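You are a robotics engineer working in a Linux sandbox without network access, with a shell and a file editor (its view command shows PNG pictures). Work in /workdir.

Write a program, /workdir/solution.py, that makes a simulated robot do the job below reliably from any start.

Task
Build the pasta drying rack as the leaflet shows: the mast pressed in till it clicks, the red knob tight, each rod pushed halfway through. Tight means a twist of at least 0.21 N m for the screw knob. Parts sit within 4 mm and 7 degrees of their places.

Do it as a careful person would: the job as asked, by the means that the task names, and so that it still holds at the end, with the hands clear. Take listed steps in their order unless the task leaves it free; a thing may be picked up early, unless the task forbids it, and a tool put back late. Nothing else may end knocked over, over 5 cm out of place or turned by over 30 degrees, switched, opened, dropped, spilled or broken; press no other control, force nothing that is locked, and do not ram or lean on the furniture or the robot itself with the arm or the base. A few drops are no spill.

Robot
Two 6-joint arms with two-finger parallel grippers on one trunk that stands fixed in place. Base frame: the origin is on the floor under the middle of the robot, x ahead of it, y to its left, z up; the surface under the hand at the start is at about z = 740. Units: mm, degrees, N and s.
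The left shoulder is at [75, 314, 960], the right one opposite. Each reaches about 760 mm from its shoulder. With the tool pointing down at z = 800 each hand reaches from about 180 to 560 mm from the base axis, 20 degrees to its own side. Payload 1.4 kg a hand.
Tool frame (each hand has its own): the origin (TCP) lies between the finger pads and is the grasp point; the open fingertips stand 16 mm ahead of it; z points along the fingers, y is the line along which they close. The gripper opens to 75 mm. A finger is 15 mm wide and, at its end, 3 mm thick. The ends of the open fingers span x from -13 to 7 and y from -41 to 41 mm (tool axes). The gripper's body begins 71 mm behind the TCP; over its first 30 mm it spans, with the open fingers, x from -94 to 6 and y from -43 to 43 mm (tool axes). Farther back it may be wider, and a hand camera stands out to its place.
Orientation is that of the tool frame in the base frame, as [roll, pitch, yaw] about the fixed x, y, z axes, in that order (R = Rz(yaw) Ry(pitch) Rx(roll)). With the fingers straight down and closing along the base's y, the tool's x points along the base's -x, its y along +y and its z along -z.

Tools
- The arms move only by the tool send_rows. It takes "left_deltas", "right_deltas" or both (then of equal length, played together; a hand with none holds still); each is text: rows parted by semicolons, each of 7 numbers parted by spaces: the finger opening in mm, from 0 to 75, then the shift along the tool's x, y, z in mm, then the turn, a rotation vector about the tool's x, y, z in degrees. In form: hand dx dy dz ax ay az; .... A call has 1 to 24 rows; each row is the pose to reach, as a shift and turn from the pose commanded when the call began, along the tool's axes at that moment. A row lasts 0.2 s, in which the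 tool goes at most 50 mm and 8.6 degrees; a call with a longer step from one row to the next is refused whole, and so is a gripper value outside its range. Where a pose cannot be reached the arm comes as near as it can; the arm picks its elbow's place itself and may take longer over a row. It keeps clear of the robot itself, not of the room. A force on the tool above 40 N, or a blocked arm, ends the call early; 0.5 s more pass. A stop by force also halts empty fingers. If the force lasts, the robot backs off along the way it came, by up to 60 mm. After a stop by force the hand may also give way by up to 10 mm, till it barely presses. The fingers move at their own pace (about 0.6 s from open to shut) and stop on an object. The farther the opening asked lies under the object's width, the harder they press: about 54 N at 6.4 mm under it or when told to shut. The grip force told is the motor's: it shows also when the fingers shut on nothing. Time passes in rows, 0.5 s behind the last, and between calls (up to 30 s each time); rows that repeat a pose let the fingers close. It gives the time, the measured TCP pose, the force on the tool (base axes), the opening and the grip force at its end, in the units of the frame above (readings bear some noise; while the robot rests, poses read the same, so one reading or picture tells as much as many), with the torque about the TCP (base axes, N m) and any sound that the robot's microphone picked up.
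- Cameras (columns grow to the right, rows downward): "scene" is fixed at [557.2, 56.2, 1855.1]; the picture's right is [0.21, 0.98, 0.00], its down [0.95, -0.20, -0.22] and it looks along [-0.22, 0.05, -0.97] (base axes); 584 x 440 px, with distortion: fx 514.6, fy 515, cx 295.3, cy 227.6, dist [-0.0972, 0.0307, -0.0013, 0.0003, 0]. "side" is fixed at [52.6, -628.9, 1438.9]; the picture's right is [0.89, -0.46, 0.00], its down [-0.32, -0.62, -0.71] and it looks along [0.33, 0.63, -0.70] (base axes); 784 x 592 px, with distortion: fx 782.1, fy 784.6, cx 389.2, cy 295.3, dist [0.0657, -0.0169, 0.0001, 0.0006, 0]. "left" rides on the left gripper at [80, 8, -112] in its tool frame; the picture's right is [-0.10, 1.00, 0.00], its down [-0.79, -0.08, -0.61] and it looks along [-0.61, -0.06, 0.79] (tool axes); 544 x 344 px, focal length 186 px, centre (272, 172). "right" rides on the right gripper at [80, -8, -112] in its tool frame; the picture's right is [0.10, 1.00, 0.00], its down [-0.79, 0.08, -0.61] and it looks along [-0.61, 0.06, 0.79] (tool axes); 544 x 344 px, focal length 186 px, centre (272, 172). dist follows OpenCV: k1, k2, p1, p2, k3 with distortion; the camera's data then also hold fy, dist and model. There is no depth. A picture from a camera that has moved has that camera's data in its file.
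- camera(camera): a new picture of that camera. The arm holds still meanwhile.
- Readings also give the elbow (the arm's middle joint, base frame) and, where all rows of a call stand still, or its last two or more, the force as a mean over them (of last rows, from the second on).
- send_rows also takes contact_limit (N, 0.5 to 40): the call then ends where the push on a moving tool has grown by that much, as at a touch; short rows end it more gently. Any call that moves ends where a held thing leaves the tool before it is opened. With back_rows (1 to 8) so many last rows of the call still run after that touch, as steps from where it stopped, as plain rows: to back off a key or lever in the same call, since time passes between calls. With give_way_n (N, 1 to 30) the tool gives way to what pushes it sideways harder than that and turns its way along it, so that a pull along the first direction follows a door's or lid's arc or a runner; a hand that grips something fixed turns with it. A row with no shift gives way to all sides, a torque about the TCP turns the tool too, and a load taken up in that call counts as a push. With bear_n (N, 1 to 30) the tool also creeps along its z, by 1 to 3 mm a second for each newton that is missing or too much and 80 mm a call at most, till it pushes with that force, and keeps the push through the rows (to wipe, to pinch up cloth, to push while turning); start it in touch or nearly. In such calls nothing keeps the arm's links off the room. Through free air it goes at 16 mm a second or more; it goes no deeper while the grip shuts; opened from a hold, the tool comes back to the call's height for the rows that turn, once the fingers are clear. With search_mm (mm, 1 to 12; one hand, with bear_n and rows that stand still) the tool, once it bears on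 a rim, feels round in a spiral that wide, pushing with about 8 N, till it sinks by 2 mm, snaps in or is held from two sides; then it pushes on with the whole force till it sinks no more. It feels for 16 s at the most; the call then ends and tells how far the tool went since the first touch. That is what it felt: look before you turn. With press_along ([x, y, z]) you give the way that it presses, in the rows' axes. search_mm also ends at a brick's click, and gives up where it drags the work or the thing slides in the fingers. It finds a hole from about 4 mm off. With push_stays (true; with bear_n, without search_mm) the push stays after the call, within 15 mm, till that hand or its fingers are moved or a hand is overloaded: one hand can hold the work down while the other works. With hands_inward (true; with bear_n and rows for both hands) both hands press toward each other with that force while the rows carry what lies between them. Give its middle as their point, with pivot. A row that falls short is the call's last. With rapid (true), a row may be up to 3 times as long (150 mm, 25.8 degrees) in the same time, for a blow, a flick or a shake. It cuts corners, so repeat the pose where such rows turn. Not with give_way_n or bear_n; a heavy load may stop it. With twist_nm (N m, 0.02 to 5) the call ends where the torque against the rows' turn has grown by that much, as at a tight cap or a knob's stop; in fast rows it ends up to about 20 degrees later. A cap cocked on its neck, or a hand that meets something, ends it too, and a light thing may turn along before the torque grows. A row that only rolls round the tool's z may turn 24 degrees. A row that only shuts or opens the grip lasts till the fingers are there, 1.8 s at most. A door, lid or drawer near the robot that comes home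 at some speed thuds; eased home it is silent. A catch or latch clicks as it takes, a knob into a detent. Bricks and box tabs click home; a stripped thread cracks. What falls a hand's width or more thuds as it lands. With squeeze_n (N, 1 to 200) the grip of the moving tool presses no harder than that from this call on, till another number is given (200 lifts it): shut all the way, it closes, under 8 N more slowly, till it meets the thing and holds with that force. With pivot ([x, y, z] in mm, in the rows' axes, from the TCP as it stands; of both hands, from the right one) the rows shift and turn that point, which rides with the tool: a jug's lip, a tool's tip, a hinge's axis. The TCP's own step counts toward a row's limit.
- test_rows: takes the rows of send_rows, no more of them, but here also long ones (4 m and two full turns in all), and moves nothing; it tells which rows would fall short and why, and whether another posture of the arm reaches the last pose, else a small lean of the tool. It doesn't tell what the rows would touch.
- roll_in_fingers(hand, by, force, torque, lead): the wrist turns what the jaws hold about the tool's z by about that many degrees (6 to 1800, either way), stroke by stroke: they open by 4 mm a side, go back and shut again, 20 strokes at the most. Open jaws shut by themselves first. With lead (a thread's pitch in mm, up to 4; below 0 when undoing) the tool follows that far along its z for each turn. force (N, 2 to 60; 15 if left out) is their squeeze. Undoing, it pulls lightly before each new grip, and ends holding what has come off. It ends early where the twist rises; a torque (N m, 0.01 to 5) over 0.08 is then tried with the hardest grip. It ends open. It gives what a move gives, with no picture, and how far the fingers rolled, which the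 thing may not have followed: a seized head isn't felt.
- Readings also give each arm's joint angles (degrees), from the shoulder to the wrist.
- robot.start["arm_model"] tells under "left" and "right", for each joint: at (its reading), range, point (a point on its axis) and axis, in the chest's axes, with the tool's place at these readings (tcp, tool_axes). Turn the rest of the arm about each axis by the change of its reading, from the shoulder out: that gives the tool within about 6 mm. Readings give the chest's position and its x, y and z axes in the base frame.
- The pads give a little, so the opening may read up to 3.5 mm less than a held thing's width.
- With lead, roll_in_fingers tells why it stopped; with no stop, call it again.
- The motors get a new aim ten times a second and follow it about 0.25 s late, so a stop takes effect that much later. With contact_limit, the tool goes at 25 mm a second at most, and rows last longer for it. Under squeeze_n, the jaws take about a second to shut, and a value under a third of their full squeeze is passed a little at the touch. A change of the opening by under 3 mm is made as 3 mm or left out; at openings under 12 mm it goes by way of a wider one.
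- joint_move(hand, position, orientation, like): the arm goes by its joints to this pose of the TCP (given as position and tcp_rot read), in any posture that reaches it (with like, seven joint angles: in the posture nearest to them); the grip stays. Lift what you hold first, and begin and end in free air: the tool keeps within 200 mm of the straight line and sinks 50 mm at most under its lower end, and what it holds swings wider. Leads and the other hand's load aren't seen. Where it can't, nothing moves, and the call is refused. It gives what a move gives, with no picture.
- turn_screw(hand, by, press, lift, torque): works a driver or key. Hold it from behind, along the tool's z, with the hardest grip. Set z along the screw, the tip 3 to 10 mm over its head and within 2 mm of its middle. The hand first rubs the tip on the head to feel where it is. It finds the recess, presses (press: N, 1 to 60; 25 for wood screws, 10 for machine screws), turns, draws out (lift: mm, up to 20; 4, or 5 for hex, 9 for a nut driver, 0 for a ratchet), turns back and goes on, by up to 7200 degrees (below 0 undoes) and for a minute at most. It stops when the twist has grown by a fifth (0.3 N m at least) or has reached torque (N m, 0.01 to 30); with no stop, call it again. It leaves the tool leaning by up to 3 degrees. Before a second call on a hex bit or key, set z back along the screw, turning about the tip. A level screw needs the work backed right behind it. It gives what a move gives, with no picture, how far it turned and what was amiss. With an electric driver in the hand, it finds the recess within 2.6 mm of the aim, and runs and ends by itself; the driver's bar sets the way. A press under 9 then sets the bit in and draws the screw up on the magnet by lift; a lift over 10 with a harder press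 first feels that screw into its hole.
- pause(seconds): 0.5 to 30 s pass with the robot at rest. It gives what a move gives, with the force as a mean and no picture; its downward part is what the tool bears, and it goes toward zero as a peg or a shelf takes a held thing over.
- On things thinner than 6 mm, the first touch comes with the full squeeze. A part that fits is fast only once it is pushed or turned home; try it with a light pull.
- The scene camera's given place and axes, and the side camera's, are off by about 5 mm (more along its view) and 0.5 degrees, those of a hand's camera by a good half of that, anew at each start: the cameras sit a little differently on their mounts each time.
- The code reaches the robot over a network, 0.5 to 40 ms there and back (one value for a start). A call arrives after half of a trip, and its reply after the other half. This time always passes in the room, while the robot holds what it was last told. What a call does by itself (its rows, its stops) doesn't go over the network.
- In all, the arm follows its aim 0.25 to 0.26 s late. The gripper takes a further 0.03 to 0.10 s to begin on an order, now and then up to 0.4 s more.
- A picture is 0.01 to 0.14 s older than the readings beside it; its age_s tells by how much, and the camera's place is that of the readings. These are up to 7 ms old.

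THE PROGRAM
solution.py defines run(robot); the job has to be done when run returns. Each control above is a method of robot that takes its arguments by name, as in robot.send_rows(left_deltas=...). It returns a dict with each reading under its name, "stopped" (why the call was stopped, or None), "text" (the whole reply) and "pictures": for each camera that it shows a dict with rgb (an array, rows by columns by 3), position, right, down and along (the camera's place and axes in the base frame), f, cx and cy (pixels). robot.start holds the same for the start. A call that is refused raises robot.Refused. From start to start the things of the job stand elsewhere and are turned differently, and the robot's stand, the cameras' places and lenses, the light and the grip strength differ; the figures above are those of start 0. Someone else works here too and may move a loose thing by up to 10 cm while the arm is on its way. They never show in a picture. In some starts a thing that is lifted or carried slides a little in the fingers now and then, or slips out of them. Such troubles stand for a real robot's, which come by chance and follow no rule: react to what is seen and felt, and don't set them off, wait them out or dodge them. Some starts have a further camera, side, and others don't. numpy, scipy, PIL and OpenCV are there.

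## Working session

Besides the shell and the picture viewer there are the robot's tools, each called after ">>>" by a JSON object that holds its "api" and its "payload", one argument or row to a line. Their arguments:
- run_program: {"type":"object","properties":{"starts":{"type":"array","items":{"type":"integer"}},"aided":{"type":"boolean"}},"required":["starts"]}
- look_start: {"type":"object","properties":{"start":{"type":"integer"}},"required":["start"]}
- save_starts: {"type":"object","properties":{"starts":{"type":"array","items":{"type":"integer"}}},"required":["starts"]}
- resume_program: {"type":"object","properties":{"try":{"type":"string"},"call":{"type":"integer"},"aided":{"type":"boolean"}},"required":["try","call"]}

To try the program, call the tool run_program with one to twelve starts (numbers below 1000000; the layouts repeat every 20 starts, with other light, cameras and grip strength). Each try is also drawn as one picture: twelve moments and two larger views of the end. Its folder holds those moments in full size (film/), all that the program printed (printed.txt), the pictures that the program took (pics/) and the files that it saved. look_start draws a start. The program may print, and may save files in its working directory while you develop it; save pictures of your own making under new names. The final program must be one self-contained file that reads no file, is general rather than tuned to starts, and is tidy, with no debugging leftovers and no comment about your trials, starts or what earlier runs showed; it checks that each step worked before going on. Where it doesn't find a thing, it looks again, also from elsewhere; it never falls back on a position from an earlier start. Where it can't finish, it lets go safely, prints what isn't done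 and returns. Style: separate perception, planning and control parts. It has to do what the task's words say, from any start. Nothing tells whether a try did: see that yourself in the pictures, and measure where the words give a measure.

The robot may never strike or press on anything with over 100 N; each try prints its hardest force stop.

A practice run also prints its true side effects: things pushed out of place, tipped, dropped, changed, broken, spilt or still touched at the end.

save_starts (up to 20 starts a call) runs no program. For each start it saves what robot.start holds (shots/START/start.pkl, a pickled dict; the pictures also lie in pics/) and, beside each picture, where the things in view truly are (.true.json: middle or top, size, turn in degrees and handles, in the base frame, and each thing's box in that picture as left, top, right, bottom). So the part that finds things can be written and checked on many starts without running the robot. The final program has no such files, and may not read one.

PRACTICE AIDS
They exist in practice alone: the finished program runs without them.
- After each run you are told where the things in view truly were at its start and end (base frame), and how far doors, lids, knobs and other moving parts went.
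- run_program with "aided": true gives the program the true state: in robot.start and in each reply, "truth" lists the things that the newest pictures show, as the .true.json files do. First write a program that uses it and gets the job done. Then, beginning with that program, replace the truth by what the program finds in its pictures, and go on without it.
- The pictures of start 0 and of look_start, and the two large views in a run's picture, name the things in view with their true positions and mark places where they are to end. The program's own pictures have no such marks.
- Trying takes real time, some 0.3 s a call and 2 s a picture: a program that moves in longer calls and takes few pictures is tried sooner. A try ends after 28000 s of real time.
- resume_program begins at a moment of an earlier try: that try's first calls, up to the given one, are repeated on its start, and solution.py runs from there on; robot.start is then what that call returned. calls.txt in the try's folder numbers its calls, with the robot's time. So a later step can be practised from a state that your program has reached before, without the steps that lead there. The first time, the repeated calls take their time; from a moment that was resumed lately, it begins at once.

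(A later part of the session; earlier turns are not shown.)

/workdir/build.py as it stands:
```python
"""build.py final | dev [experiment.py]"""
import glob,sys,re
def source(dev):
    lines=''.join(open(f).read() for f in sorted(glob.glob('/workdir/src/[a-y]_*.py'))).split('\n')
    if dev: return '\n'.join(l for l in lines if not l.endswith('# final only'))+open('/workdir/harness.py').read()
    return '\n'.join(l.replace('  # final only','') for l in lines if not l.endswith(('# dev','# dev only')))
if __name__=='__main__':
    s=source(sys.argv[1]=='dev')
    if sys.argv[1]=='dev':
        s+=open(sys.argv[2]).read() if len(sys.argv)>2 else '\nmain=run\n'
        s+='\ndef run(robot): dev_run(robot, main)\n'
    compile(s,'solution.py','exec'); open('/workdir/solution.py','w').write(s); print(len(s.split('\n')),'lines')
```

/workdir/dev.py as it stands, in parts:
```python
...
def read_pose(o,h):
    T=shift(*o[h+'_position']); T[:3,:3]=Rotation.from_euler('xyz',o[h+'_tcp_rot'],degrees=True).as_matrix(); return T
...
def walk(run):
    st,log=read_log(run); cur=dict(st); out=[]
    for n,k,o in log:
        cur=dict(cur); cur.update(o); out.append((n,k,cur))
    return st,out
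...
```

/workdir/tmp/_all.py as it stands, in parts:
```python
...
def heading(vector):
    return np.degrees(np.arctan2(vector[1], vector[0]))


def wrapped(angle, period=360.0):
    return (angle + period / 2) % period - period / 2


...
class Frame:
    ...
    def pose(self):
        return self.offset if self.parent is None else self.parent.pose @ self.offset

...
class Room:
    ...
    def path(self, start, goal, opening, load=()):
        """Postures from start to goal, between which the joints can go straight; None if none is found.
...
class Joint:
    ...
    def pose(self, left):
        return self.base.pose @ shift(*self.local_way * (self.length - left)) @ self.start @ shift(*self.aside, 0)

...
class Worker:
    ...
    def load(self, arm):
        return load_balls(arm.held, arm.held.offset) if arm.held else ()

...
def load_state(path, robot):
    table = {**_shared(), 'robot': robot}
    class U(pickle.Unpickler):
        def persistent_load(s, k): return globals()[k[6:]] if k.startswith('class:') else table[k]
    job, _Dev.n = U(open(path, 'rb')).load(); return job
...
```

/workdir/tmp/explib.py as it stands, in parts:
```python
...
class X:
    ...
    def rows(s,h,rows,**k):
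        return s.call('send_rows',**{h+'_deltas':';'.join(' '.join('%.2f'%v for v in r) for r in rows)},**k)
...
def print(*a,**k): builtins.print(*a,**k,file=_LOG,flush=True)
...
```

```bash
cd /workdir && grep "truth\|stroke\|SOUND\|!!" runs/030_start79/log.txt | cut -c13-190 | sed "s/ heading.*//"
```

```text
truth [('screw', -39.0, 1066.0), ('round', 158.0, 1048.0), ('long ', -94.0, 1032.0), ('marbl', 176.0, 755.0)]
stroke -1 [-0.32 -0.31 -0.25 -0.26 -0.21 -0.15 -0.11 -0.11 -0.07 -0.02 -0.05 -0.04 -0.02 -0.04]
truth [('screw', 16.0, 1066.0), ('round', 159.0, 1048.0), ('long ', -94.0, 1032.0), ('marbl', 176.0, 755.0)]
stroke -1 [0.01 -0.04 0.01 -0.03 -0.01 0.01 0.00 -0.01 -0.02 -0.04 -0.03 -0.01 -0.02 -0.01]
truth [('screw', 72.0, 1066.0), ('round', 159.0, 1049.0), ('long ', -94.0, 1032.0), ('marbl', 176.0, 755.0)]
stroke -1 [0.02 -0.02 -0.05 -0.01 -0.02 -0.01 -0.03 0.02 -0.03 -0.03 -0.02 -0.01 -0.01 0.00]
truth [('screw', 127.0, 1066.0), ('round', 159.0, 1049.0), ('long ', -94.0, 1032.0), ('marbl', 176.0, 755.0)]
stroke -1 [-0.01 -0.01 -0.01 -0.02 0.00 -0.02 -0.04 0.01 -0.05 -0.01 -0.04 -0.04 -0.03 -0.04]
truth [('screw', -177.0, 1067.0), ('round', 159.0, 1049.0), ('long ', -94.0, 1032.0), ('marbl', 176.0, 755.0)]
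stroke -1 [-0.04 -0.02 -0.03 0.00 -0.01 0.00 -0.06 0.02 -0.04 -0.04 -0.01 -0.04 -0.05 -0.02]
truth [('screw', -122.0, 1067.0), ('round', 159.0, 1049.0), ('long ', -94.0, 1032.0), ('marbl', 176.0, 755.0)]
stroke 1 [0.02 0.04 0.02 0.03 -0.01 0.02 0.03 0.00 0.03 0.02 0.06 0.01 -0.01 0.06]
truth [('screw', -176.0, 1067.0), ('round', 159.0, 1049.0), ('long ', -94.0, 1032.0), ('marbl', 176.0, 755.0)]
stroke 1 [-0.01 0.04 0.00 0.02 0.02 0.04 0.01 0.01 0.01 0.02 0.03 0.03 0.04 0.04]
truth [('screw', 128.0, 1066.0), ('round', 159.0, 1049.0), ('long ', -94.0, 1032.0), ('marbl', 176.0, 755.0)]
stroke 1 [0.07 0.04 -0.01 0.03 0.02 0.00 -0.01 0.01 0.04 0.03 0.02 -0.04 0.01 0.01]
truth [('screw', 72.0, 1066.0), ('round', 159.0, 1049.0), ('long ', -94.0, 1032.0), ('marbl', 176.0, 755.0)]
stroke 1 [0.02 0.06 0.02 0.05 0.00 0.00 0.05 0.03 0.06 0.01 0.02 0.06 0.04 0.05]
truth [('screw', 15.0, 1066.0), ('round', 159.0, 1048.0), ('long ', -94.0, 1032.0), ('marbl', 176.0, 755.0)]
stroke 1 [0.02 0.04 0.06 0.09 0.08 0.13 0.19 0.17 0.20 0.27 0.32 0.37 0.41 0.43]
truth [('screw', -38.0, 1066.0), ('round', 156.0, 1048.0), ('long ', -96.0, 1032.0), ('marbl', 175.0, 755.0)]
stroke -1 [-0.37 -0.29 -0.24 -0.17 -0.19 -0.16 -0.12 -0.10 -0.09 -0.02 -0.03 -0.05 -0.03 0.04]
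truth [('screw', 17.0, 1066.0), ('round', 157.0, 1048.0), ('long ', -96.0, 1032.0), ('marbl', 175.0, 755.0)]
stroke -1 [-0.01 -0.01 -0.02 -0.07 -0.01 -0.03 -0.01 -0.02 0.01 -0.03 -0.04 0.00 -0.02 0.00]
truth [('screw', 73.0, 1066.0), ('round', 157.0, 1049.0), ('long ', -96.0, 1032.0), ('marbl', 175.0, 755.0)]
stroke -1 [0.01 -0.03 -0.03 -0.04 -0.04 -0.03 -0.06 -0.01 0.01 -0.04 0.01 0.00 -0.01 0.01]
truth [('screw', 129.0, 1066.0), ('round', 157.0, 1049.0), ('long ', -95.0, 1032.0), ('marbl', 175.0, 755.0)]
stroke -1 [0.00 0.01 0.03 0.00 -0.03 0.02 -0.03 -0.01 -0.02 0.00 0.00 -0.02 -0.01 0.00]
truth [('screw', -174.0, 1067.0), ('round', 157.0, 1049.0), ('long ', -95.0, 1032.0), ('marbl', 176.0, 755.0)]
stroke -1 [0.00 -0.02 -0.06 -0.01 -0.03 -0.05 0.01 0.00 -0.03 -0.02 -0.02 -0.02 0.01 -0.02]
truth [('screw', -120.0, 1067.0), ('round', 157.0, 1049.0), ('long ', -95.0, 1032.0), ('marbl', 176.0, 755.0)]
stroke 1 [0.03 0.00 -0.02 0.02 0.03 -0.01 0.04 0.00 0.03 0.03 0.04 0.03 0.03 0.05]
truth [('screw', -175.0, 1067.0), ('round', 157.0, 1049.0), ('long ', -95.0, 1032.0), ('marbl', 176.0, 755.0)]
stroke 1 [0.02 0.06 0.03 0.03 0.00 0.01 0.01 0.03 0.01 0.03 -0.01 0.03 0.00 0.03]
truth [('screw', 128.0, 1066.0), ('round', 157.0, 1049.0), ('long ', -95.0, 1032.0), ('marbl', 175.0, 755.0)]
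stroke 1 [0.05 0.02 0.01 0.02 0.00 0.00 0.01 0.01 0.04 0.04 0.01 0.04 0.00 0.04]
truth [('screw', 72.0, 1066.0), ('round', 157.0, 1049.0), ('long ', -95.0, 1032.0), ('marbl', 175.0, 755.0)]
stroke 1 [0.01 0.02 0.03 0.02 0.01 0.03 0.02 0.01 0.02 0.06 0.03 0.06 -0.01 0.03]
truth [('screw', 16.0, 1066.0), ('round', 157.0, 1048.0), ('long ', -95.0, 1032.0), ('marbl', 175.0, 755.0)]
stroke 1 [0.04 0.04 0.04 0.06 0.08 0.10 0.15 0.18 0.23 0.21 0.27 0.32 0.39 0.42]
truth [('screw', -37.0, 1066.0), ('round', 156.0, 1048.0), ('long ', -96.0, 1032.0), ('marbl', 175.0, 755.0)]
stroke 1 [0.46]
truth [('screw', -39.0, 1066.0), ('round', 156.0, 1048.0), ('long ', -96.0, 1032.0), ('marbl', 175.0, 755.0)]
```

```bash
cd /workdir && show(){ r=$(ls -d runs/02[578]_start$1); echo "== $1 $2"; awk '/approach collar/{p=1} /DONE set the knob/{p=0} p&&/approach|released|push |stuck/' $r/log.txt | cut -c13-100 | awk '/approach/{printf "%s %s | ",$2,$3} /push/{printf "%s ",$5} /released/{printf "REL %s %s %s %s %s %s %s\n",$3,$4,$5,$6,$7,$8,$9}'; echo "   gaps" $(grep " gap " $r/log.txt | awk '{print $NF}') "stops" $(grep -c "torque grew" $r/log.txt) $(grep " stroke " $r/log.txt | cut -c20-60); }; for s in 66 69 70 75 81 83 84 85; do show $s SLOW; done; for s in 71 72 73 76 77 78 79 80 82 87 88 93 94; do show $s fast; done
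```

```text
== 66 SLOW
collar left | 21.39 14.18 0.70 REL 0.18 [0.25 0.32 -0.00 -0.13 -0.19 0.07]
knob left | 14.08 9.66 6.56 7.08 6.26 6.06 REL 7.14 [0.12 0.06 0.00 -0.07 -0.20 -0.00]
   gaps 5.73 4.50 3.36 2.15 1.08 0.23 0.13 0.03 stops 0 left 9.36 44 [18.07 -93.93]
== 69 SLOW
collar left | 22.11 16.39 1.14 REL 0.43 [0.32 -0.01 0.00 -0.06 0.16 0.07]
knob left | 13.53 7.91 7.41 6.51 6.39 REL 7.25 [-0.06 0.20 0.00 -0.24 -0.08 -0.00]
   gaps 5.99 4.83 3.74 2.62 1.46 0.29 0.18 stops 0 right 9.23 48 [97.42 -14.58]
== 70 SLOW
collar left | 20.26 11.20 0.38 REL 0.19 [-0.30 -0.02 0.00 -0.04 -0.07 0.07]
knob right | 14.26 10.05 8.69 6.49 6.96 5.75 5.27 REL 6.77 [0.42 0.21 0.00 0.21 0.45 -0.00]
   gaps 5.63 4.53 3.15 1.99 0.81 0.26 0.16 stops 0 left 9.61 44 [20.09 -99.91]
== 75 SLOW
collar left | 19.81 14.61 0.38 REL 0.33 [0.07 0.24 0.00 0.03 -0.03 -0.11]
knob right | 13.20 7.51 7.39 6.40 6.44 REL 7.15 [-0.10 0.08 0.00 0.03 0.15 -0.00]
   gaps 5.61 4.32 2.91 1.85 0.66 -0.09 -0.21 stops 0 left 9.61 44 [12.03 -107.97]
== 81 SLOW
collar left | 21.63 14.28 0.29 REL 0.25 [-0.00 0.17 0.00 -0.13 -0.22 -0.02]
knob right | 11.49 7.37 7.05 6.97 7.26 REL 6.95 [0.23 0.11 0.00 -0.07 0.54 -0.00]
   gaps 5.98 4.68 3.54 2.26 1.19 0.24 0.18 stops 0 left 9.35 48 [15.52 -100.48]
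== 83 SLOW
collar left | 21.75 15.47 0.91 REL 0.34 [0.14 0.03 0.00 0.07 -0.04 -0.00]
knob left | 10.68 7.78 6.99 6.74 6.49 REL 7.17 [-0.12 -0.02 0.00 -0.04 0.17 0.00]
   gaps 5.53 4.25 2.97 1.74 0.47 -0.24 -0.33 stops 0 left 9.45 48 [20.28 -99.72]
== 84 SLOW
collar left | 20.67 13.20 0.66 REL 0.37 [-0.20 -0.22 0.00 -0.18 0.08 -0.06]
knob right | 11.02 8.06 6.91 6.59 6.31 6.70 REL 7.13 [-0.21 -0.15 0.00 -0.17 -0.01 -0.00]
   gaps 5.47 4.31 2.94 1.64 0.35 0.15 -0.05 stops 0 left 9.60 44 [19.79 -100.21]
== 85 SLOW
collar left | 20.52 13.22 0.13 REL 0.36 [0.23 -0.04 0.00 -0.10 -0.10 -0.06]
knob right | 11.82 8.01 6.62 7.47 6.13 6.04 REL 6.83 [-0.02 0.14 0.00 0.40 0.16 -0.00]
   gaps 5.88 4.97 3.81 2.75 1.65 0.43 0.31 stops 1 left 9.34 48 [21.73 -94.27]
== 71 fast
collar left | 23.16 19.79 14.39 0.71 REL 0.14 [-0.19 -0.01 0.00 -0.15 -0.01 0.06]
knob left | 14.65 11.03 7.05 7.61 6.44 6.77 REL 7.39 [0.08 0.02 0.00 0.00 0.33 0.00]
   gaps 5.82 4.65 3.47 2.40 1.38 0.17 stops 0 left 9.33 44 [19.47 -92.53]
== 72 fast
collar left | 20.09 14.76 0.91 REL 0.32 [0.55 0.02 0.00 -0.05 -0.08 -0.18]
knob left | 13.04 6.96 7.72 5.62 5.61 REL 7.34 [-0.00 -0.02 0.00 0.19 0.01 -0.00]
   gaps 5.94 4.60 3.20 2.03 0.82 0.18 stops 0 left 9.64 44 [24.55 -95.45]
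== 73 fast
collar left | 20.65 14.18 0.44 REL 0.03 [-0.13 -0.16 0.00 -0.21 -0.02 -0.01]
knob right | 7.38 6.24 5.04 5.47 REL 6.59 [0.00 0.08 0.00 -0.30 0.31 -0.00]
   gaps 5.57 4.29 3.06 1.87 0.69 -0.01 stops 0 right 9.62 44 [105.38 -14.62]
== 76 fast
collar left | 21.97 17.76 14.06 1.49 REL 0.13 [-0.24 0.24 0.00 -0.17 -0.12 0.04]
knob right | 11.35 7.35 7.10 5.96 5.84 REL 6.97 [-0.10 -0.15 0.00 0.09 0.35 0.00]
   gaps 5.81 4.69 3.11 2.14 0.66 0.12 stops 0 left 9.61 44 [21.64 -98.36]
== 77 fast
collar left | 21.43 14.06 0.21 REL 0.21 [0.43 0.34 0.00 -0.06 0.02 -0.12]
knob left | 11.56 7.94 7.39 6.82 6.62 REL 7.20 [0.18 0.21 0.00 0.01 0.45 -0.00]
   gaps 5.65 4.49 3.14 2.03 0.81 0.18 0.01 stops 0 left 9.36 48 [19.94 -96.06]
== 78 fast
collar left | 21.94 14.56 0.78 REL 0.35 [0.21 -0.53 0.00 -0.00 -0.00 -0.12]
knob left | 14.95 14.52 6.42 7.62 6.28 6.04 REL 7.47 [-0.14 0.03 0.00 -0.03 -0.01 -0.00]
   gaps 5.94 4.59 3.30 1.95 0.69 -0.05 stops 0 left 9.52 48 [15.93 -108.07]
== 79 fast
collar left | 23.29 19.81 14.27 0.35 REL 0.27 [0.12 -0.02 0.00 0.03 -0.04 -0.00]
knob right | 11.73 8.11 7.05 7.17 6.49 6.27 REL 6.86 [-0.19 0.11 0.00 -0.34 0.22 -0.00]
   gaps 5.82 4.55 3.24 2.14 1.01 0.19 stops 0 left 9.61 44 [16.52 -103.48]
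== 80 fast
collar left | 21.84 16.06 0.95 REL 0.52 [0.39 0.21 0.00 -0.05 -0.16 -0.05]
knob left | 14.46 9.05 6.36 7.48 6.04 5.85 REL 7.36 [-0.09 0.14 0.00 0.00 -0.16 0.00]
   gaps 5.65 4.38 3.09 1.99 0.75 0.06 stops 0 left 9.61 44 [37.59 -82.41]
== 82 fast
collar left | 21.78 14.89 0.34 REL 0.15 [-0.04 0.15 0.00 0.03 -0.08 -0.05]
knob left | 10.07 7.51 6.99 5.14 5.28 REL 7.16 [0.14 -0.31 0.00 0.08 0.34 0.00]
   gaps 5.83 4.38 3.29 1.99 0.66 0.07 stops 0 left 9.75 44 [15.94 -108.06]
== 87 fast
collar right | 20.98 13.71 0.60 REL 0.32 [0.36 0.19 0.00 0.16 0.17 -0.00]
knob right | 9.63 6.58 6.31 4.87 4.63 REL 5.77 [-0.06 0.68 0.00 -0.66 0.16 -0.00]
   gaps 5.66 4.52 3.21 1.96 0.75 0.16 stops 0 right 9.35 48 [106.96 -13.04]
== 88 fast
collar left | 20.05 13.06 0.79 REL 0.52 [0.45 0.28 0.00 -0.13 0.01 0.11]
knob left | 11.70 7.94 7.59 6.95 6.84 REL 7.41 [-0.20 0.00 0.00 -0.13 -0.27 -0.00]
   gaps 6.00 4.76 3.45 2.27 1.10 0.28 stops 0 left 9.44 48 [20.30 -99.70]
== 93 fast
collar left | 23.26 20.30 16.21 0.80 REL 0.14 [0.22 -0.47 0.00 0.12 0.07 -0.14]
knob right | 12.50 7.72 7.65 6.41 6.45 REL 6.91 [-0.03 0.16 0.00 -0.21 0.32 -0.00]
   gaps 5.44 4.26 2.97 1.68 0.60 -0.13 stops 0 right 9.71 40 [105.02 -14.98]
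== 94 fast
collar left | 22.03 15.75 0.46 REL 0.24 [-0.23 -0.31 0.00 0.04 -0.07 0.10]
knob left | 13.38 7.83 7.47 6.61 6.57 REL 7.19 [0.06 -0.09 0.00 -0.13 0.06 0.00]
   gaps 5.62 4.22 2.88 1.64 0.42 0.32 stops 0 left 9.45 48 [20.47 -99.53]
```

```bash
cd /workdir && cat > tmp/q7.py <<'EOF'
from dev import *
Dev.level=0
T={78:(147,127,179,'f'),79:(41,-39,176,'f'),80:(36,13,62,'f'),82:(-51,-41,177,'f'),87:(-45,-123,-91,'f'),88:(138,130,-89,'f'),93:(21,-66,-98,'f'),94:(-100,-112,-90,'f'),
   81:(-119,27,179,'S'),83:(-116,32,-89,'S'),84:(49,-160,-85,'S'),85:(162,24,-88,'S')}
for s,(y0,y1,m,reg) in T.items():
    r=f'028_start{s}'; L=lambda n:load_state(f'/workdir/runs/{r}/state_step{n:02d}.pkl',None)
    j=L(1); k0=heading([p for p in j.bench.parts if p.kind=='knob'][0].pose[:3,0])
    j=L(11); n11=Dev.n; k1=heading(j.stack[-1].pose[:3,0]); j=L(12); n12=Dev.n
    st,log=walk(r); tot=0; prev=None; strokes=[]
    for n,k,c in log[n11:n12]:
        for side in ('left','right'):
            if side+'_deltas' in k:
                h=heading(read_pose(c,side)[:3,2]); op=float(k[side+'_deltas'].split()[0])
                if op==0 and prev is not None: tot+=wrapped(h-prev)
                prev=h
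    at=wrapped(y0+k1-k0); exact=tot+wrapped(y1-at-tot)
    print(s,reg,'yaw at release rel mast %4.0f (mod90 %2.0f)'%(wrapped(at-m),(at-m)%90),'end %4.0f'%wrapped(y1-m),'hand total %.0f exact %.0f'%(tot,exact), 'calls',n11,n12)
EOF
./py tmp/q7.py
```

```text
78 f yaw at release rel mast  -12 (mod90 78) end  -52 hand total -2008 exact -1840 calls 304 467
79 f yaw at release rel mast  178 (mod90 88) end  145 hand total -2038 exact -2193 calls 338 475
80 f yaw at release rel mast   -8 (mod90 82) end  -49 hand total -2031 exact -2201 calls 346 510
82 f yaw at release rel mast -169 (mod90 11) end  142 hand total -1922 exact -1849 calls 349 509
87 f yaw at release rel mast    2 (mod90  2) end  -32 hand total -2098 exact -2194 calls 387 559
88 f yaw at release rel mast  -93 (mod90 87) end -141 hand total -2200 exact -2208 calls 325 475
93 f yaw at release rel mast   80 (mod90 80) end   32 hand total -2023 exact -1848 calls 334 512
94 f yaw at release rel mast   25 (mod90 25) end  -22 hand total -2158 exact -2207 calls 384 591
81 S yaw at release rel mast   61 (mod90 61) end -152 hand total -2387 exact -2373 calls 327 545
83 S yaw at release rel mast  -21 (mod90 69) end  121 hand total -2332 exact -2378 calls 300 536
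84 S yaw at release rel mast  125 (mod90 35) end  -75 hand total -2190 exact -2360 calls 278 546
85 S yaw at release rel mast  -59 (mod90 31) end  112 hand total -2374 exact -2349 calls 396 609
```

```bash
cd /workdir && cat > tmp/q8.py <<'EOF'
from dev import *
Dev.level=0
def yaw0(s,name):
    for k in (s%20,s%20+20,s%20+40):
        for f in glob.glob(f'/workdir/shots/{k}/pics/*.true.json'):
            for t in json.load(open(f))['things']:
                if t['name']==name: return t['yaw']
slow={66,69,70,75,81,83,84,85}; rows=[]
for d in sorted(glob.glob('/workdir/runs/02[578]_start*')):
    s=int(d.split('start')[-1])
    if not os.path.exists(d+'/state_step12.pkl'): continue
    try: a=load_state(d+'/state_step01.pkl',None); j=load_state(d+'/state_step11.pkl',None)
    except Exception as e: print(s,e); continue
    out=[]
    for kind,name,part in (('knob','screw knob',j.stack[-1]),('collar','round collar',j.stack[-2])):
        p=[p for p in a.bench.parts if p.kind==kind]
        out.append(yaw0(s,name)+heading(part.pose[:3,0])-heading(p[0].pose[:3,0]) if p else np.nan)
    m=heading(j.mast.pose[:3,0]); txt=open(d+'/log.txt').read()
    odd=[w for w in ('knob','collar') if txt.count('found '+w)!=1 or 'drag '+w in txt]
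    rows.append((s,s in slow,(out[0]-m)%90,out[0]%360,(out[0]-out[1])%360,(out[1]-m)%360,m,odd))
for r in sorted(rows,key=lambda r:r[2]): print(r[0],'SLOW' if r[1] else 'fast','knob-mast %3.0f knob %3.0f knob-collar %3.0f collar-mast %3.0f mast %4.0f'%r[2:7],r[7])
EOF
./py tmp/q8.py
```

```text
72 fast knob-mast   2 knob 105 knob-collar 207 collar-mast 335 mast  -77 []
82 fast knob-mast   8 knob   8 knob-collar  41 collar-mast  57 mast  -91 []
94 fast knob-mast  19 knob 295 knob-collar 284 collar-mast   5 mast    6 ['knob']
0 fast knob-mast  20 knob  21 knob-collar 348 collar-mast 123 mast  -89 []
75 SLOW knob-mast  25 knob  21 knob-collar  12 collar-mast  12 mast   -3 []
85 SLOW knob-mast  27 knob 213 knob-collar  43 collar-mast 165 mast    6 []
77 fast knob-mast  30 knob 304 knob-collar 324 collar-mast  65 mast  -86 []
66 SLOW knob-mast  32 knob 130 knob-collar 168 collar-mast  44 mast  -82 []
84 SLOW knob-mast  34 knob  40 knob-collar  69 collar-mast 324 mast    6 []
4 fast knob-mast  36 knob  42 knob-collar 127 collar-mast 268 mast    7 []
69 SLOW knob-mast  40 knob  45 knob-collar 136 collar-mast 264 mast    4 []
70 SLOW knob-mast  48 knob 321 knob-collar 279 collar-mast  38 mast    3 []
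81 SLOW knob-mast  58 knob 240 knob-collar 128 collar-mast 200 mast  -89 []
83 SLOW knob-mast  63 knob 250 knob-collar 274 collar-mast 329 mast    8 []
78 fast knob-mast  76 knob 167 knob-collar 199 collar-mast  57 mast  -89 []
93 fast knob-mast  77 knob 342 knob-collar  72 collar-mast 274 mast   -5 []
3 fast knob-mast  77 knob 265 knob-collar 245 collar-mast  12 mast    7 []
80 fast knob-mast  80 knob  54 knob-collar 330 collar-mast 109 mast  -26 []
73 fast knob-mast  80 knob 346 knob-collar  43 collar-mast 308 mast   -4 []
71 fast knob-mast  81 knob  90 knob-collar 357 collar-mast  85 mast    9 []
88 fast knob-mast  81 knob 178 knob-collar 283 collar-mast 249 mast    6 []
79 fast knob-mast  85 knob 354 knob-collar 194 collar-mast 251 mast  -90 []
76 fast knob-mast  89 knob 277 knob-collar 130 collar-mast 139 mast    7 []
87 fast knob-mast  90 knob 271 knob-collar 314 collar-mast 316 mast    1 ['knob']
```

```bash
cd /workdir && cat src/k_mating.py
```

```text
# =====================================================================================
# Control: putting parts together
# =====================================================================================

SEATED_SIGMA = np.array([0.3, 0.3, 0.5, 0.4, 0.4, 1.0])
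FOOT_DRAG, FOOT_SPREAD = 7.0, 75.0
PITCH, LEAST_TWIST, AIMED_TWIST, IDLE_TWIST = 1.25, 0.21, 0.42, 0.05
PECKS = 1.6 * np.array([(0, 0), (0, 0), (0, 1), (0, -1), (0, 0), (1, 0), (-1, 0), (0, 2), (0, -2)])


class Fitter(Worker):
    """The skills that join parts."""

    def __init__(self, robot):
        super().__init__(robot)
        self.eyes = []

    def approach(self, arm, socket):
        """Takes the held part to the start of its way home, and has the other hand watch. Gives that way."""
        plan = self.delivery(arm, socket)
        if not plan:
            raise Setback(f"the {arm.held.kind} sits badly in the fingers")
        joint = Joint(arm.held, socket, plan)
        self.bench.jolt(0.7, 0.5)
        note('approach', arm.held.kind, arm.side, plan.score, 'stop', joint.stop, joint.tool(0)[:3, 3], joint.tool(0)[:3, 2])  # dev
        self.go(arm, arm.hand.angles_for(joint.tool(joint.length)), sweep=[joint.tool(joint.stop), joint.tool(joint.depth)])
        self.eyes = self.watch(arm, joint)
        return joint

    def look(self, arm):
        """Measures the held part and the rack. Tells whether the pictures showed the part."""
        for _ in range(2):
            found = self.inspect(arm, *self.eyes)
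            if self.bench.rack and sees(found, *self.bench.rack):
                return sees(found, arm.held)
            self.bench.jolt(2, 2)
        for foot in self.bench.loose("foot"):
            self.bench.lose(foot)
        raise Setback("the rack has been moved")

    def align(self, arm, joint):
        """Brings the part's nose to just before its hole, by looking and trimming in turn."""
        tolerances = np.array([0.5, 0.5, 1.5, 1, 1, 8 if joint.part.kind in ROUND else 1])
        for looks in range(5):
            seen = self.look(arm)
            note('  align', seen, joint.left - joint.depth, joint.miss, np.sqrt(np.diag(self.bench.doubt(joint))[:2]))  # dev
            near = joint.left < joint.depth + 7
            if near and seen and (np.abs(joint.miss) < tolerances * (1 + looks / 4)).all():
                return
            expected = near and seen and (np.abs(joint.miss) < 3 * tolerances).all()
            if not near:
                lefts = np.linspace(min(joint.left, joint.length) - 4, joint.depth + 5, 4)
                arm.follow(arm.hand.angles_for(np.array([joint.tool(left) for left in lefts])), 0.35)
                if joint.left > joint.depth + 16:
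                    raise Setback(f"the {joint.part.kind} is held up on its way")
            if arm.trim(joint.tool(joint.depth + 3.5), joint.tip, tolerances * (1 + looks / 6), joint.pose(0), 5) and expected:
                return

    def push_on(self, arm, joint, step, force, rest=1):
        """Aims a step farther along the way, with a push. Gives how far the part went."""
        before, push = joint.left, arm.pushing(joint.way * force, joint.tip)
        arm.line(joint.tool(max(before - step, joint.stop - 1.5)), 0.2, push=push, free=False, rest=rest)
        note('  push %.1f N' % force, 'left', joint.left, joint.miss, arm.lag)  # dev
        return before - joint.left

    def advance(self, arm, joint, strongest, till=0.0, stride=25):
        """Moves the part along its way, to the stop if nothing else is said. Tells whether it got there."""
        force, till = 0.0, max(till, joint.stop)
        while joint.left > till + 1.5:
            step = min(7 if joint.left > joint.depth - 4 else stride, joint.left - till + 1.5)
            share = self.push_on(arm, joint, step, force) / step
            if (share < 0.3 and force >= strongest) or (joint.sideways and np.linalg.norm(joint.miss[3:5]) > 4.5):
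                return False
            force = min(strongest, force + 1.5 * (share < 0.35) + 0.75 * (0.35 <= share < 0.65 and step > 12))
        return True

    def ease_back(self, arm, joint, left):
        arm.slacken()
        arm.line(joint.tool(left), 0.2, free=False)
        self.bench.jolt(0.7, 0.5)

    def enter(self, arm, joint):
        """Sets the held part's nose into its hole: by light pecks where the pictures show the hole, then round about."""
        axes = np.eye(2)
        for number, peck in enumerate(PECKS):
            if number and not peck.any():
                self.eyes = self.watch(arm, joint, elsewhere=True) if number > 1 else self.eyes
                axes = np.linalg.eigh(self.bench.doubt(joint)[:2, :2])[1]
            joint.aside = axes @ peck
            self.align(arm, joint)
            inside = self.advance(arm, joint, 1.5 if joint.sideways else 3, joint.depth - 9)
            joint.aside = np.zeros(2)
            inside &= np.linalg.norm(joint.miss[:2]) < 6
            if not inside and not joint.sideways:
                self.look(arm)
                inside = joint.left < joint.depth - 2.5 and np.abs(joint.miss[:2]).max() < 1.6
            if inside:
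                return
            note('  stuck at', joint.left - joint.depth, joint.miss)  # dev
            self.ease_back(arm, joint, joint.depth + 4)
        raise Setback(f"the {joint.part.kind} doesn't go in")

    @contextlib.contextmanager
    def backing_out(self, arm, joint):
        """After a setback, takes the part back out the way it came, if it is still held."""
        try:
            yield
        except Setback:
            if arm.held and not arm.dropped:
                arm.slacken()
                lefts = np.linspace(min(joint.left, joint.length - 1), joint.length, 12)[1:]
                arm.follow(arm.hand.angles_for(np.array([joint.tool(left) for left in lefts])), 0.2, free=False)
                self.bench.jolt(2, 2)
            raise

    def mount(self, kind, socket, drive):
        """Fetches a part, sets it into its hole and has it driven home and let go. Gives its joint."""
        arm = self.fetch(kind, socket)
        joint = self.approach(arm, socket)
        with self.backing_out(arm, joint):
            self.enter(arm, joint)
            drive(arm, joint)
        return joint

    def release(self, arm, joint, sigma=SEATED_SIGMA, left=0.0):
        """Lets go of the part, which is taken to have so much of its way left, and makes sure that it hasn't fallen off."""
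        part, bench = joint.part, self.bench
        self.let_go(arm, joint.base)
        self.estimator.restart(part, joint.pose(left), sigma, joint.base)
        with contextlib.suppress(Setback):
            self.withdraw(arm)
        found = bench.observe(arm.side, *self.eyes)
        note('released', part.kind, joint.left, joint.miss, np.array([one.support(part) for one in found]).ravel())  # dev
        if not sees(found, part):
            bench.lose(part)
            self.look_round(thorough=False)
            if part in bench.lies:
                raise Setback(f"the {part.kind} has fallen off")
            bench.astray.discard(part)
            self.estimator.restart(part, joint.pose(left), sigma, joint.base)

    def press(self, arm, joint):
        """Presses the mast in, harder and harder till it clicks, and lets go."""
        self.rig.heard = ""
        for force in (8, 14, 18, 22, 26, 30, 34):
            with contextlib.suppress(Setback):
                self.push_on(arm, joint, 1, force, rest=3)
            if re.search("snap|click", self.rig.heard):
                return self.release(arm, joint, (0.2, 0.2, 0.5, 0.15, 0.15, 0.5))
            arm.check_hold()
        raise Setback("the mast doesn't click")

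    def lower(self, arm, joint):
        """Takes a part down the mast as far as the hand has room, and lets go."""
        with contextlib.suppress(Slipped):
            if not self.advance(arm, joint, 4.5) and joint.left > joint.stop + 4:
                raise Setback(f"the {joint.part.kind} sticks on the mast")
        self.release(arm, joint)

    def start_thread(self, arm, joint):
        """Lets the held knob down to where its thread begins, gives it a first turn and lets go."""
        self.advance(arm, joint, 3)
        axis, tool = joint.pose(joint.left), joint.tool(joint.left)
        tools = np.array([axis @ rot_z(angle) @ inverse(axis) @ tool for angle in np.linspace(0, -FIRST_STROKE, 9)[1:]])
        angles = arm.hand.angles_for(tools)
        arm.follow(angles[np.minimum.accumulate(arm.hand.leeway(angles)) > 1], 0.6, arm.pushing(-2 * EZ, joint.tip), free=False)
        self.look(arm)
        self.release(arm, joint, (0.3, 0.3, 1, 0.5, 0.5, 0), joint.left)

    def centre(self, arm, joint):
        """Pushes a rod on till the pictures show it halfway through, and lets go. Where it binds, it is eased back a little."""
        for _ in range(4):
            if self.advance(arm, joint, 2.25, 10, 20):
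                break
            self.ease_back(arm, joint, min(joint.left + 6, joint.depth - 6))
            self.look(arm)
        else:
            raise Setback("the rod sticks in its hole")
        for looks in range(5):
            self.bench.jolt(0.7, 0.5)
            self.look(arm)
            note('  rod at', joint.left, joint.miss)  # dev
            if abs(joint.left) < 1.3 + looks / 5:
                break
            arm.line(joint.tool(0), 0.2, push=arm.pushing(joint.way * np.sign(joint.left) * looks / 3, joint.tip), free=False)
        self.release(arm, joint, (0.4, 0.4, 2, 0.8, 0.8, 0), joint.left)

    def recentre(self, joint):
        """Takes hold of a rod that is off its middle, and sets it right."""
        rod, plan = joint.part, best_regrip(self.bench.rooms(), joint)
        if not plan:
            raise Unplannable("the hands have no room at the rod")
        note('regrip', plan.side, plan.score, (rod.pose @ plan.grip)[:3, 2:].T)  # dev
        arm = self.rig.arms[plan.side]
        self.go(arm, arm.hand.angles_for(rod.pose @ plan.grip @ shift(0, 0, -HOVER)), open_width(plan.width), [rod.pose @ plan.grip])
        self.bench.observe(arm.side)
        arm.line(rod.pose @ plan.grip, 0.35)
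        self.close_on(arm, rod, plan)
        self.hold(arm, rod)
        self.eyes = ["scene"]
        try:
            self.centre(arm, joint)
        finally:
            if arm.held:
                self.let_go(arm, joint.base)

    def grip_knob(self, arm, knob, tool):
        arm.trim(tool, (0, 0, 8), (2, 2, 1.5, 3, 3, 3), tries=2)
        arm.set_opening(0)
        if not 27 < arm.hand.opening < 35:
            arm.set_opening(MAX_OPENING)
            raise Setback("the fingers missed the knob")

    def turn_back(self, arm, knob, stroke, azimuth):
        """Opens the fingers and takes them round the knob to the azimuth."""
        arm.slacken()
        arm.opening = open_width(32)
        now = stroke.azimuths[0] + wrapped(heading(arm.hand.pose[:3, 2]) - stroke.azimuths[0])
        arm.follow(arm.hand.angles_for(stroke.tools(knob, np.linspace(now, azimuth, 14)[1:])), 1.1)

    def run_down(self, arm, knob, stroke):
        """One brisk stroke. Tells whether it went through without much of a twist."""
        self.turn_back(arm, knob, stroke, stroke.azimuths[0])
        tools, before = stroke.tools(knob), heading(arm.hand.pose[:3, 2])
        self.grip_knob(arm, knob, tools[0])
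        try:
            arm.follow(arm.hand.angles_for(tools[1:]), 1.1, free=False, twist_nm=0.3)
            return True
        except Stopped:
            return False
        finally:
            knob.offset = shift(0, 0, PITCH * wrapped(heading(arm.hand.pose[:3, 2]) - before) / 360) @ knob.offset
            self.estimator.loosen(knob, (0, 0, 0.25, 0, 0, 0))

    def draw_tight(self, arm, knob, stroke):
        """One slow stroke, where the arm feels the twist best, up to the twist aimed at. Gives the twist that was reached."""
        middle = np.clip(bearing(arm.side, knob.middle), stroke.azimuths[-1] + 20, stroke.azimuths[0] - 20)
        azimuths = np.arange(min(middle + 28, stroke.azimuths[0]), max(middle - 29, stroke.azimuths[-1]), -4.0)
        self.turn_back(arm, knob, stroke, azimuths[0])
        tools, twists = stroke.tools(knob, azimuths), [0.0]
        self.grip_knob(arm, knob, tools[0])
        for tool in tools[1:]:
            arm.follow([arm.hand.angles_for(tool)], 0.4, free=False, rest=2)
            twists.append(self.rig.readings[arm.side + "_torque"][2] - IDLE_TWIST)
            if np.mean(twists[-2:]) > AIMED_TWIST:
                break
        note('  twists', np.array(twists))  # dev
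        return np.mean(twists[-2:])

    def slide(self, foot, plan, goal):
        """Takes the standing mast and slides the rack till the foot is at the goal."""
        arm, bench = self.rig.arms[plan.side], self.bench
        self.go(arm, arm.hand.angles_for(foot.pose @ plan.grip @ shift(0, 0, -HOVER)), open_width(plan.width),
                [foot.pose @ plan.grip, goal @ plan.grip])
        if not self.confirm(arm, foot):
            raise Setback("the rack has been moved")
        arm.line(foot.pose @ plan.grip)
        self.close_on(arm, foot, plan)
        grip, drag = inverse(foot.pose) @ arm.hand.pose, FOOT_DRAG
        for _ in range(16):
            miss = difference(goal, foot.pose)
            flow = np.r_[miss[:2], np.radians(miss[5]) * FOOT_SPREAD]
            length, before = np.linalg.norm(flow), foot.pose
            note('  slide', miss, drag)  # dev
            if length < 7:
                break
            flow *= drag / length
            push = arm.pushing((*flow[:2], 0), inverse(grip)[:3, 3], EZ * flow[2] * FOOT_SPREAD / 1000)
            target = blend(foot.pose, goal, min(1, 45 / length))
            arm.line(target @ grip, 0.2, push=push, free=False)
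            bench.lay(foot, bench.lies[foot], arm.hand.pose @ inverse(grip))
            short = difference(target, foot.pose)
            drag = np.clip(drag + 0.25 * np.r_[short[:2], np.radians(short[5]) * FOOT_SPREAD] @ flow / drag, 0, 16)
        arm.slacken()
        bench.lay(foot, bench.lies[foot], arm.hand.pose @ inverse(grip))
        arm.set_opening(open_width(plan.width))
        self.withdraw(arm)
        self.confirm(arm, foot)
```

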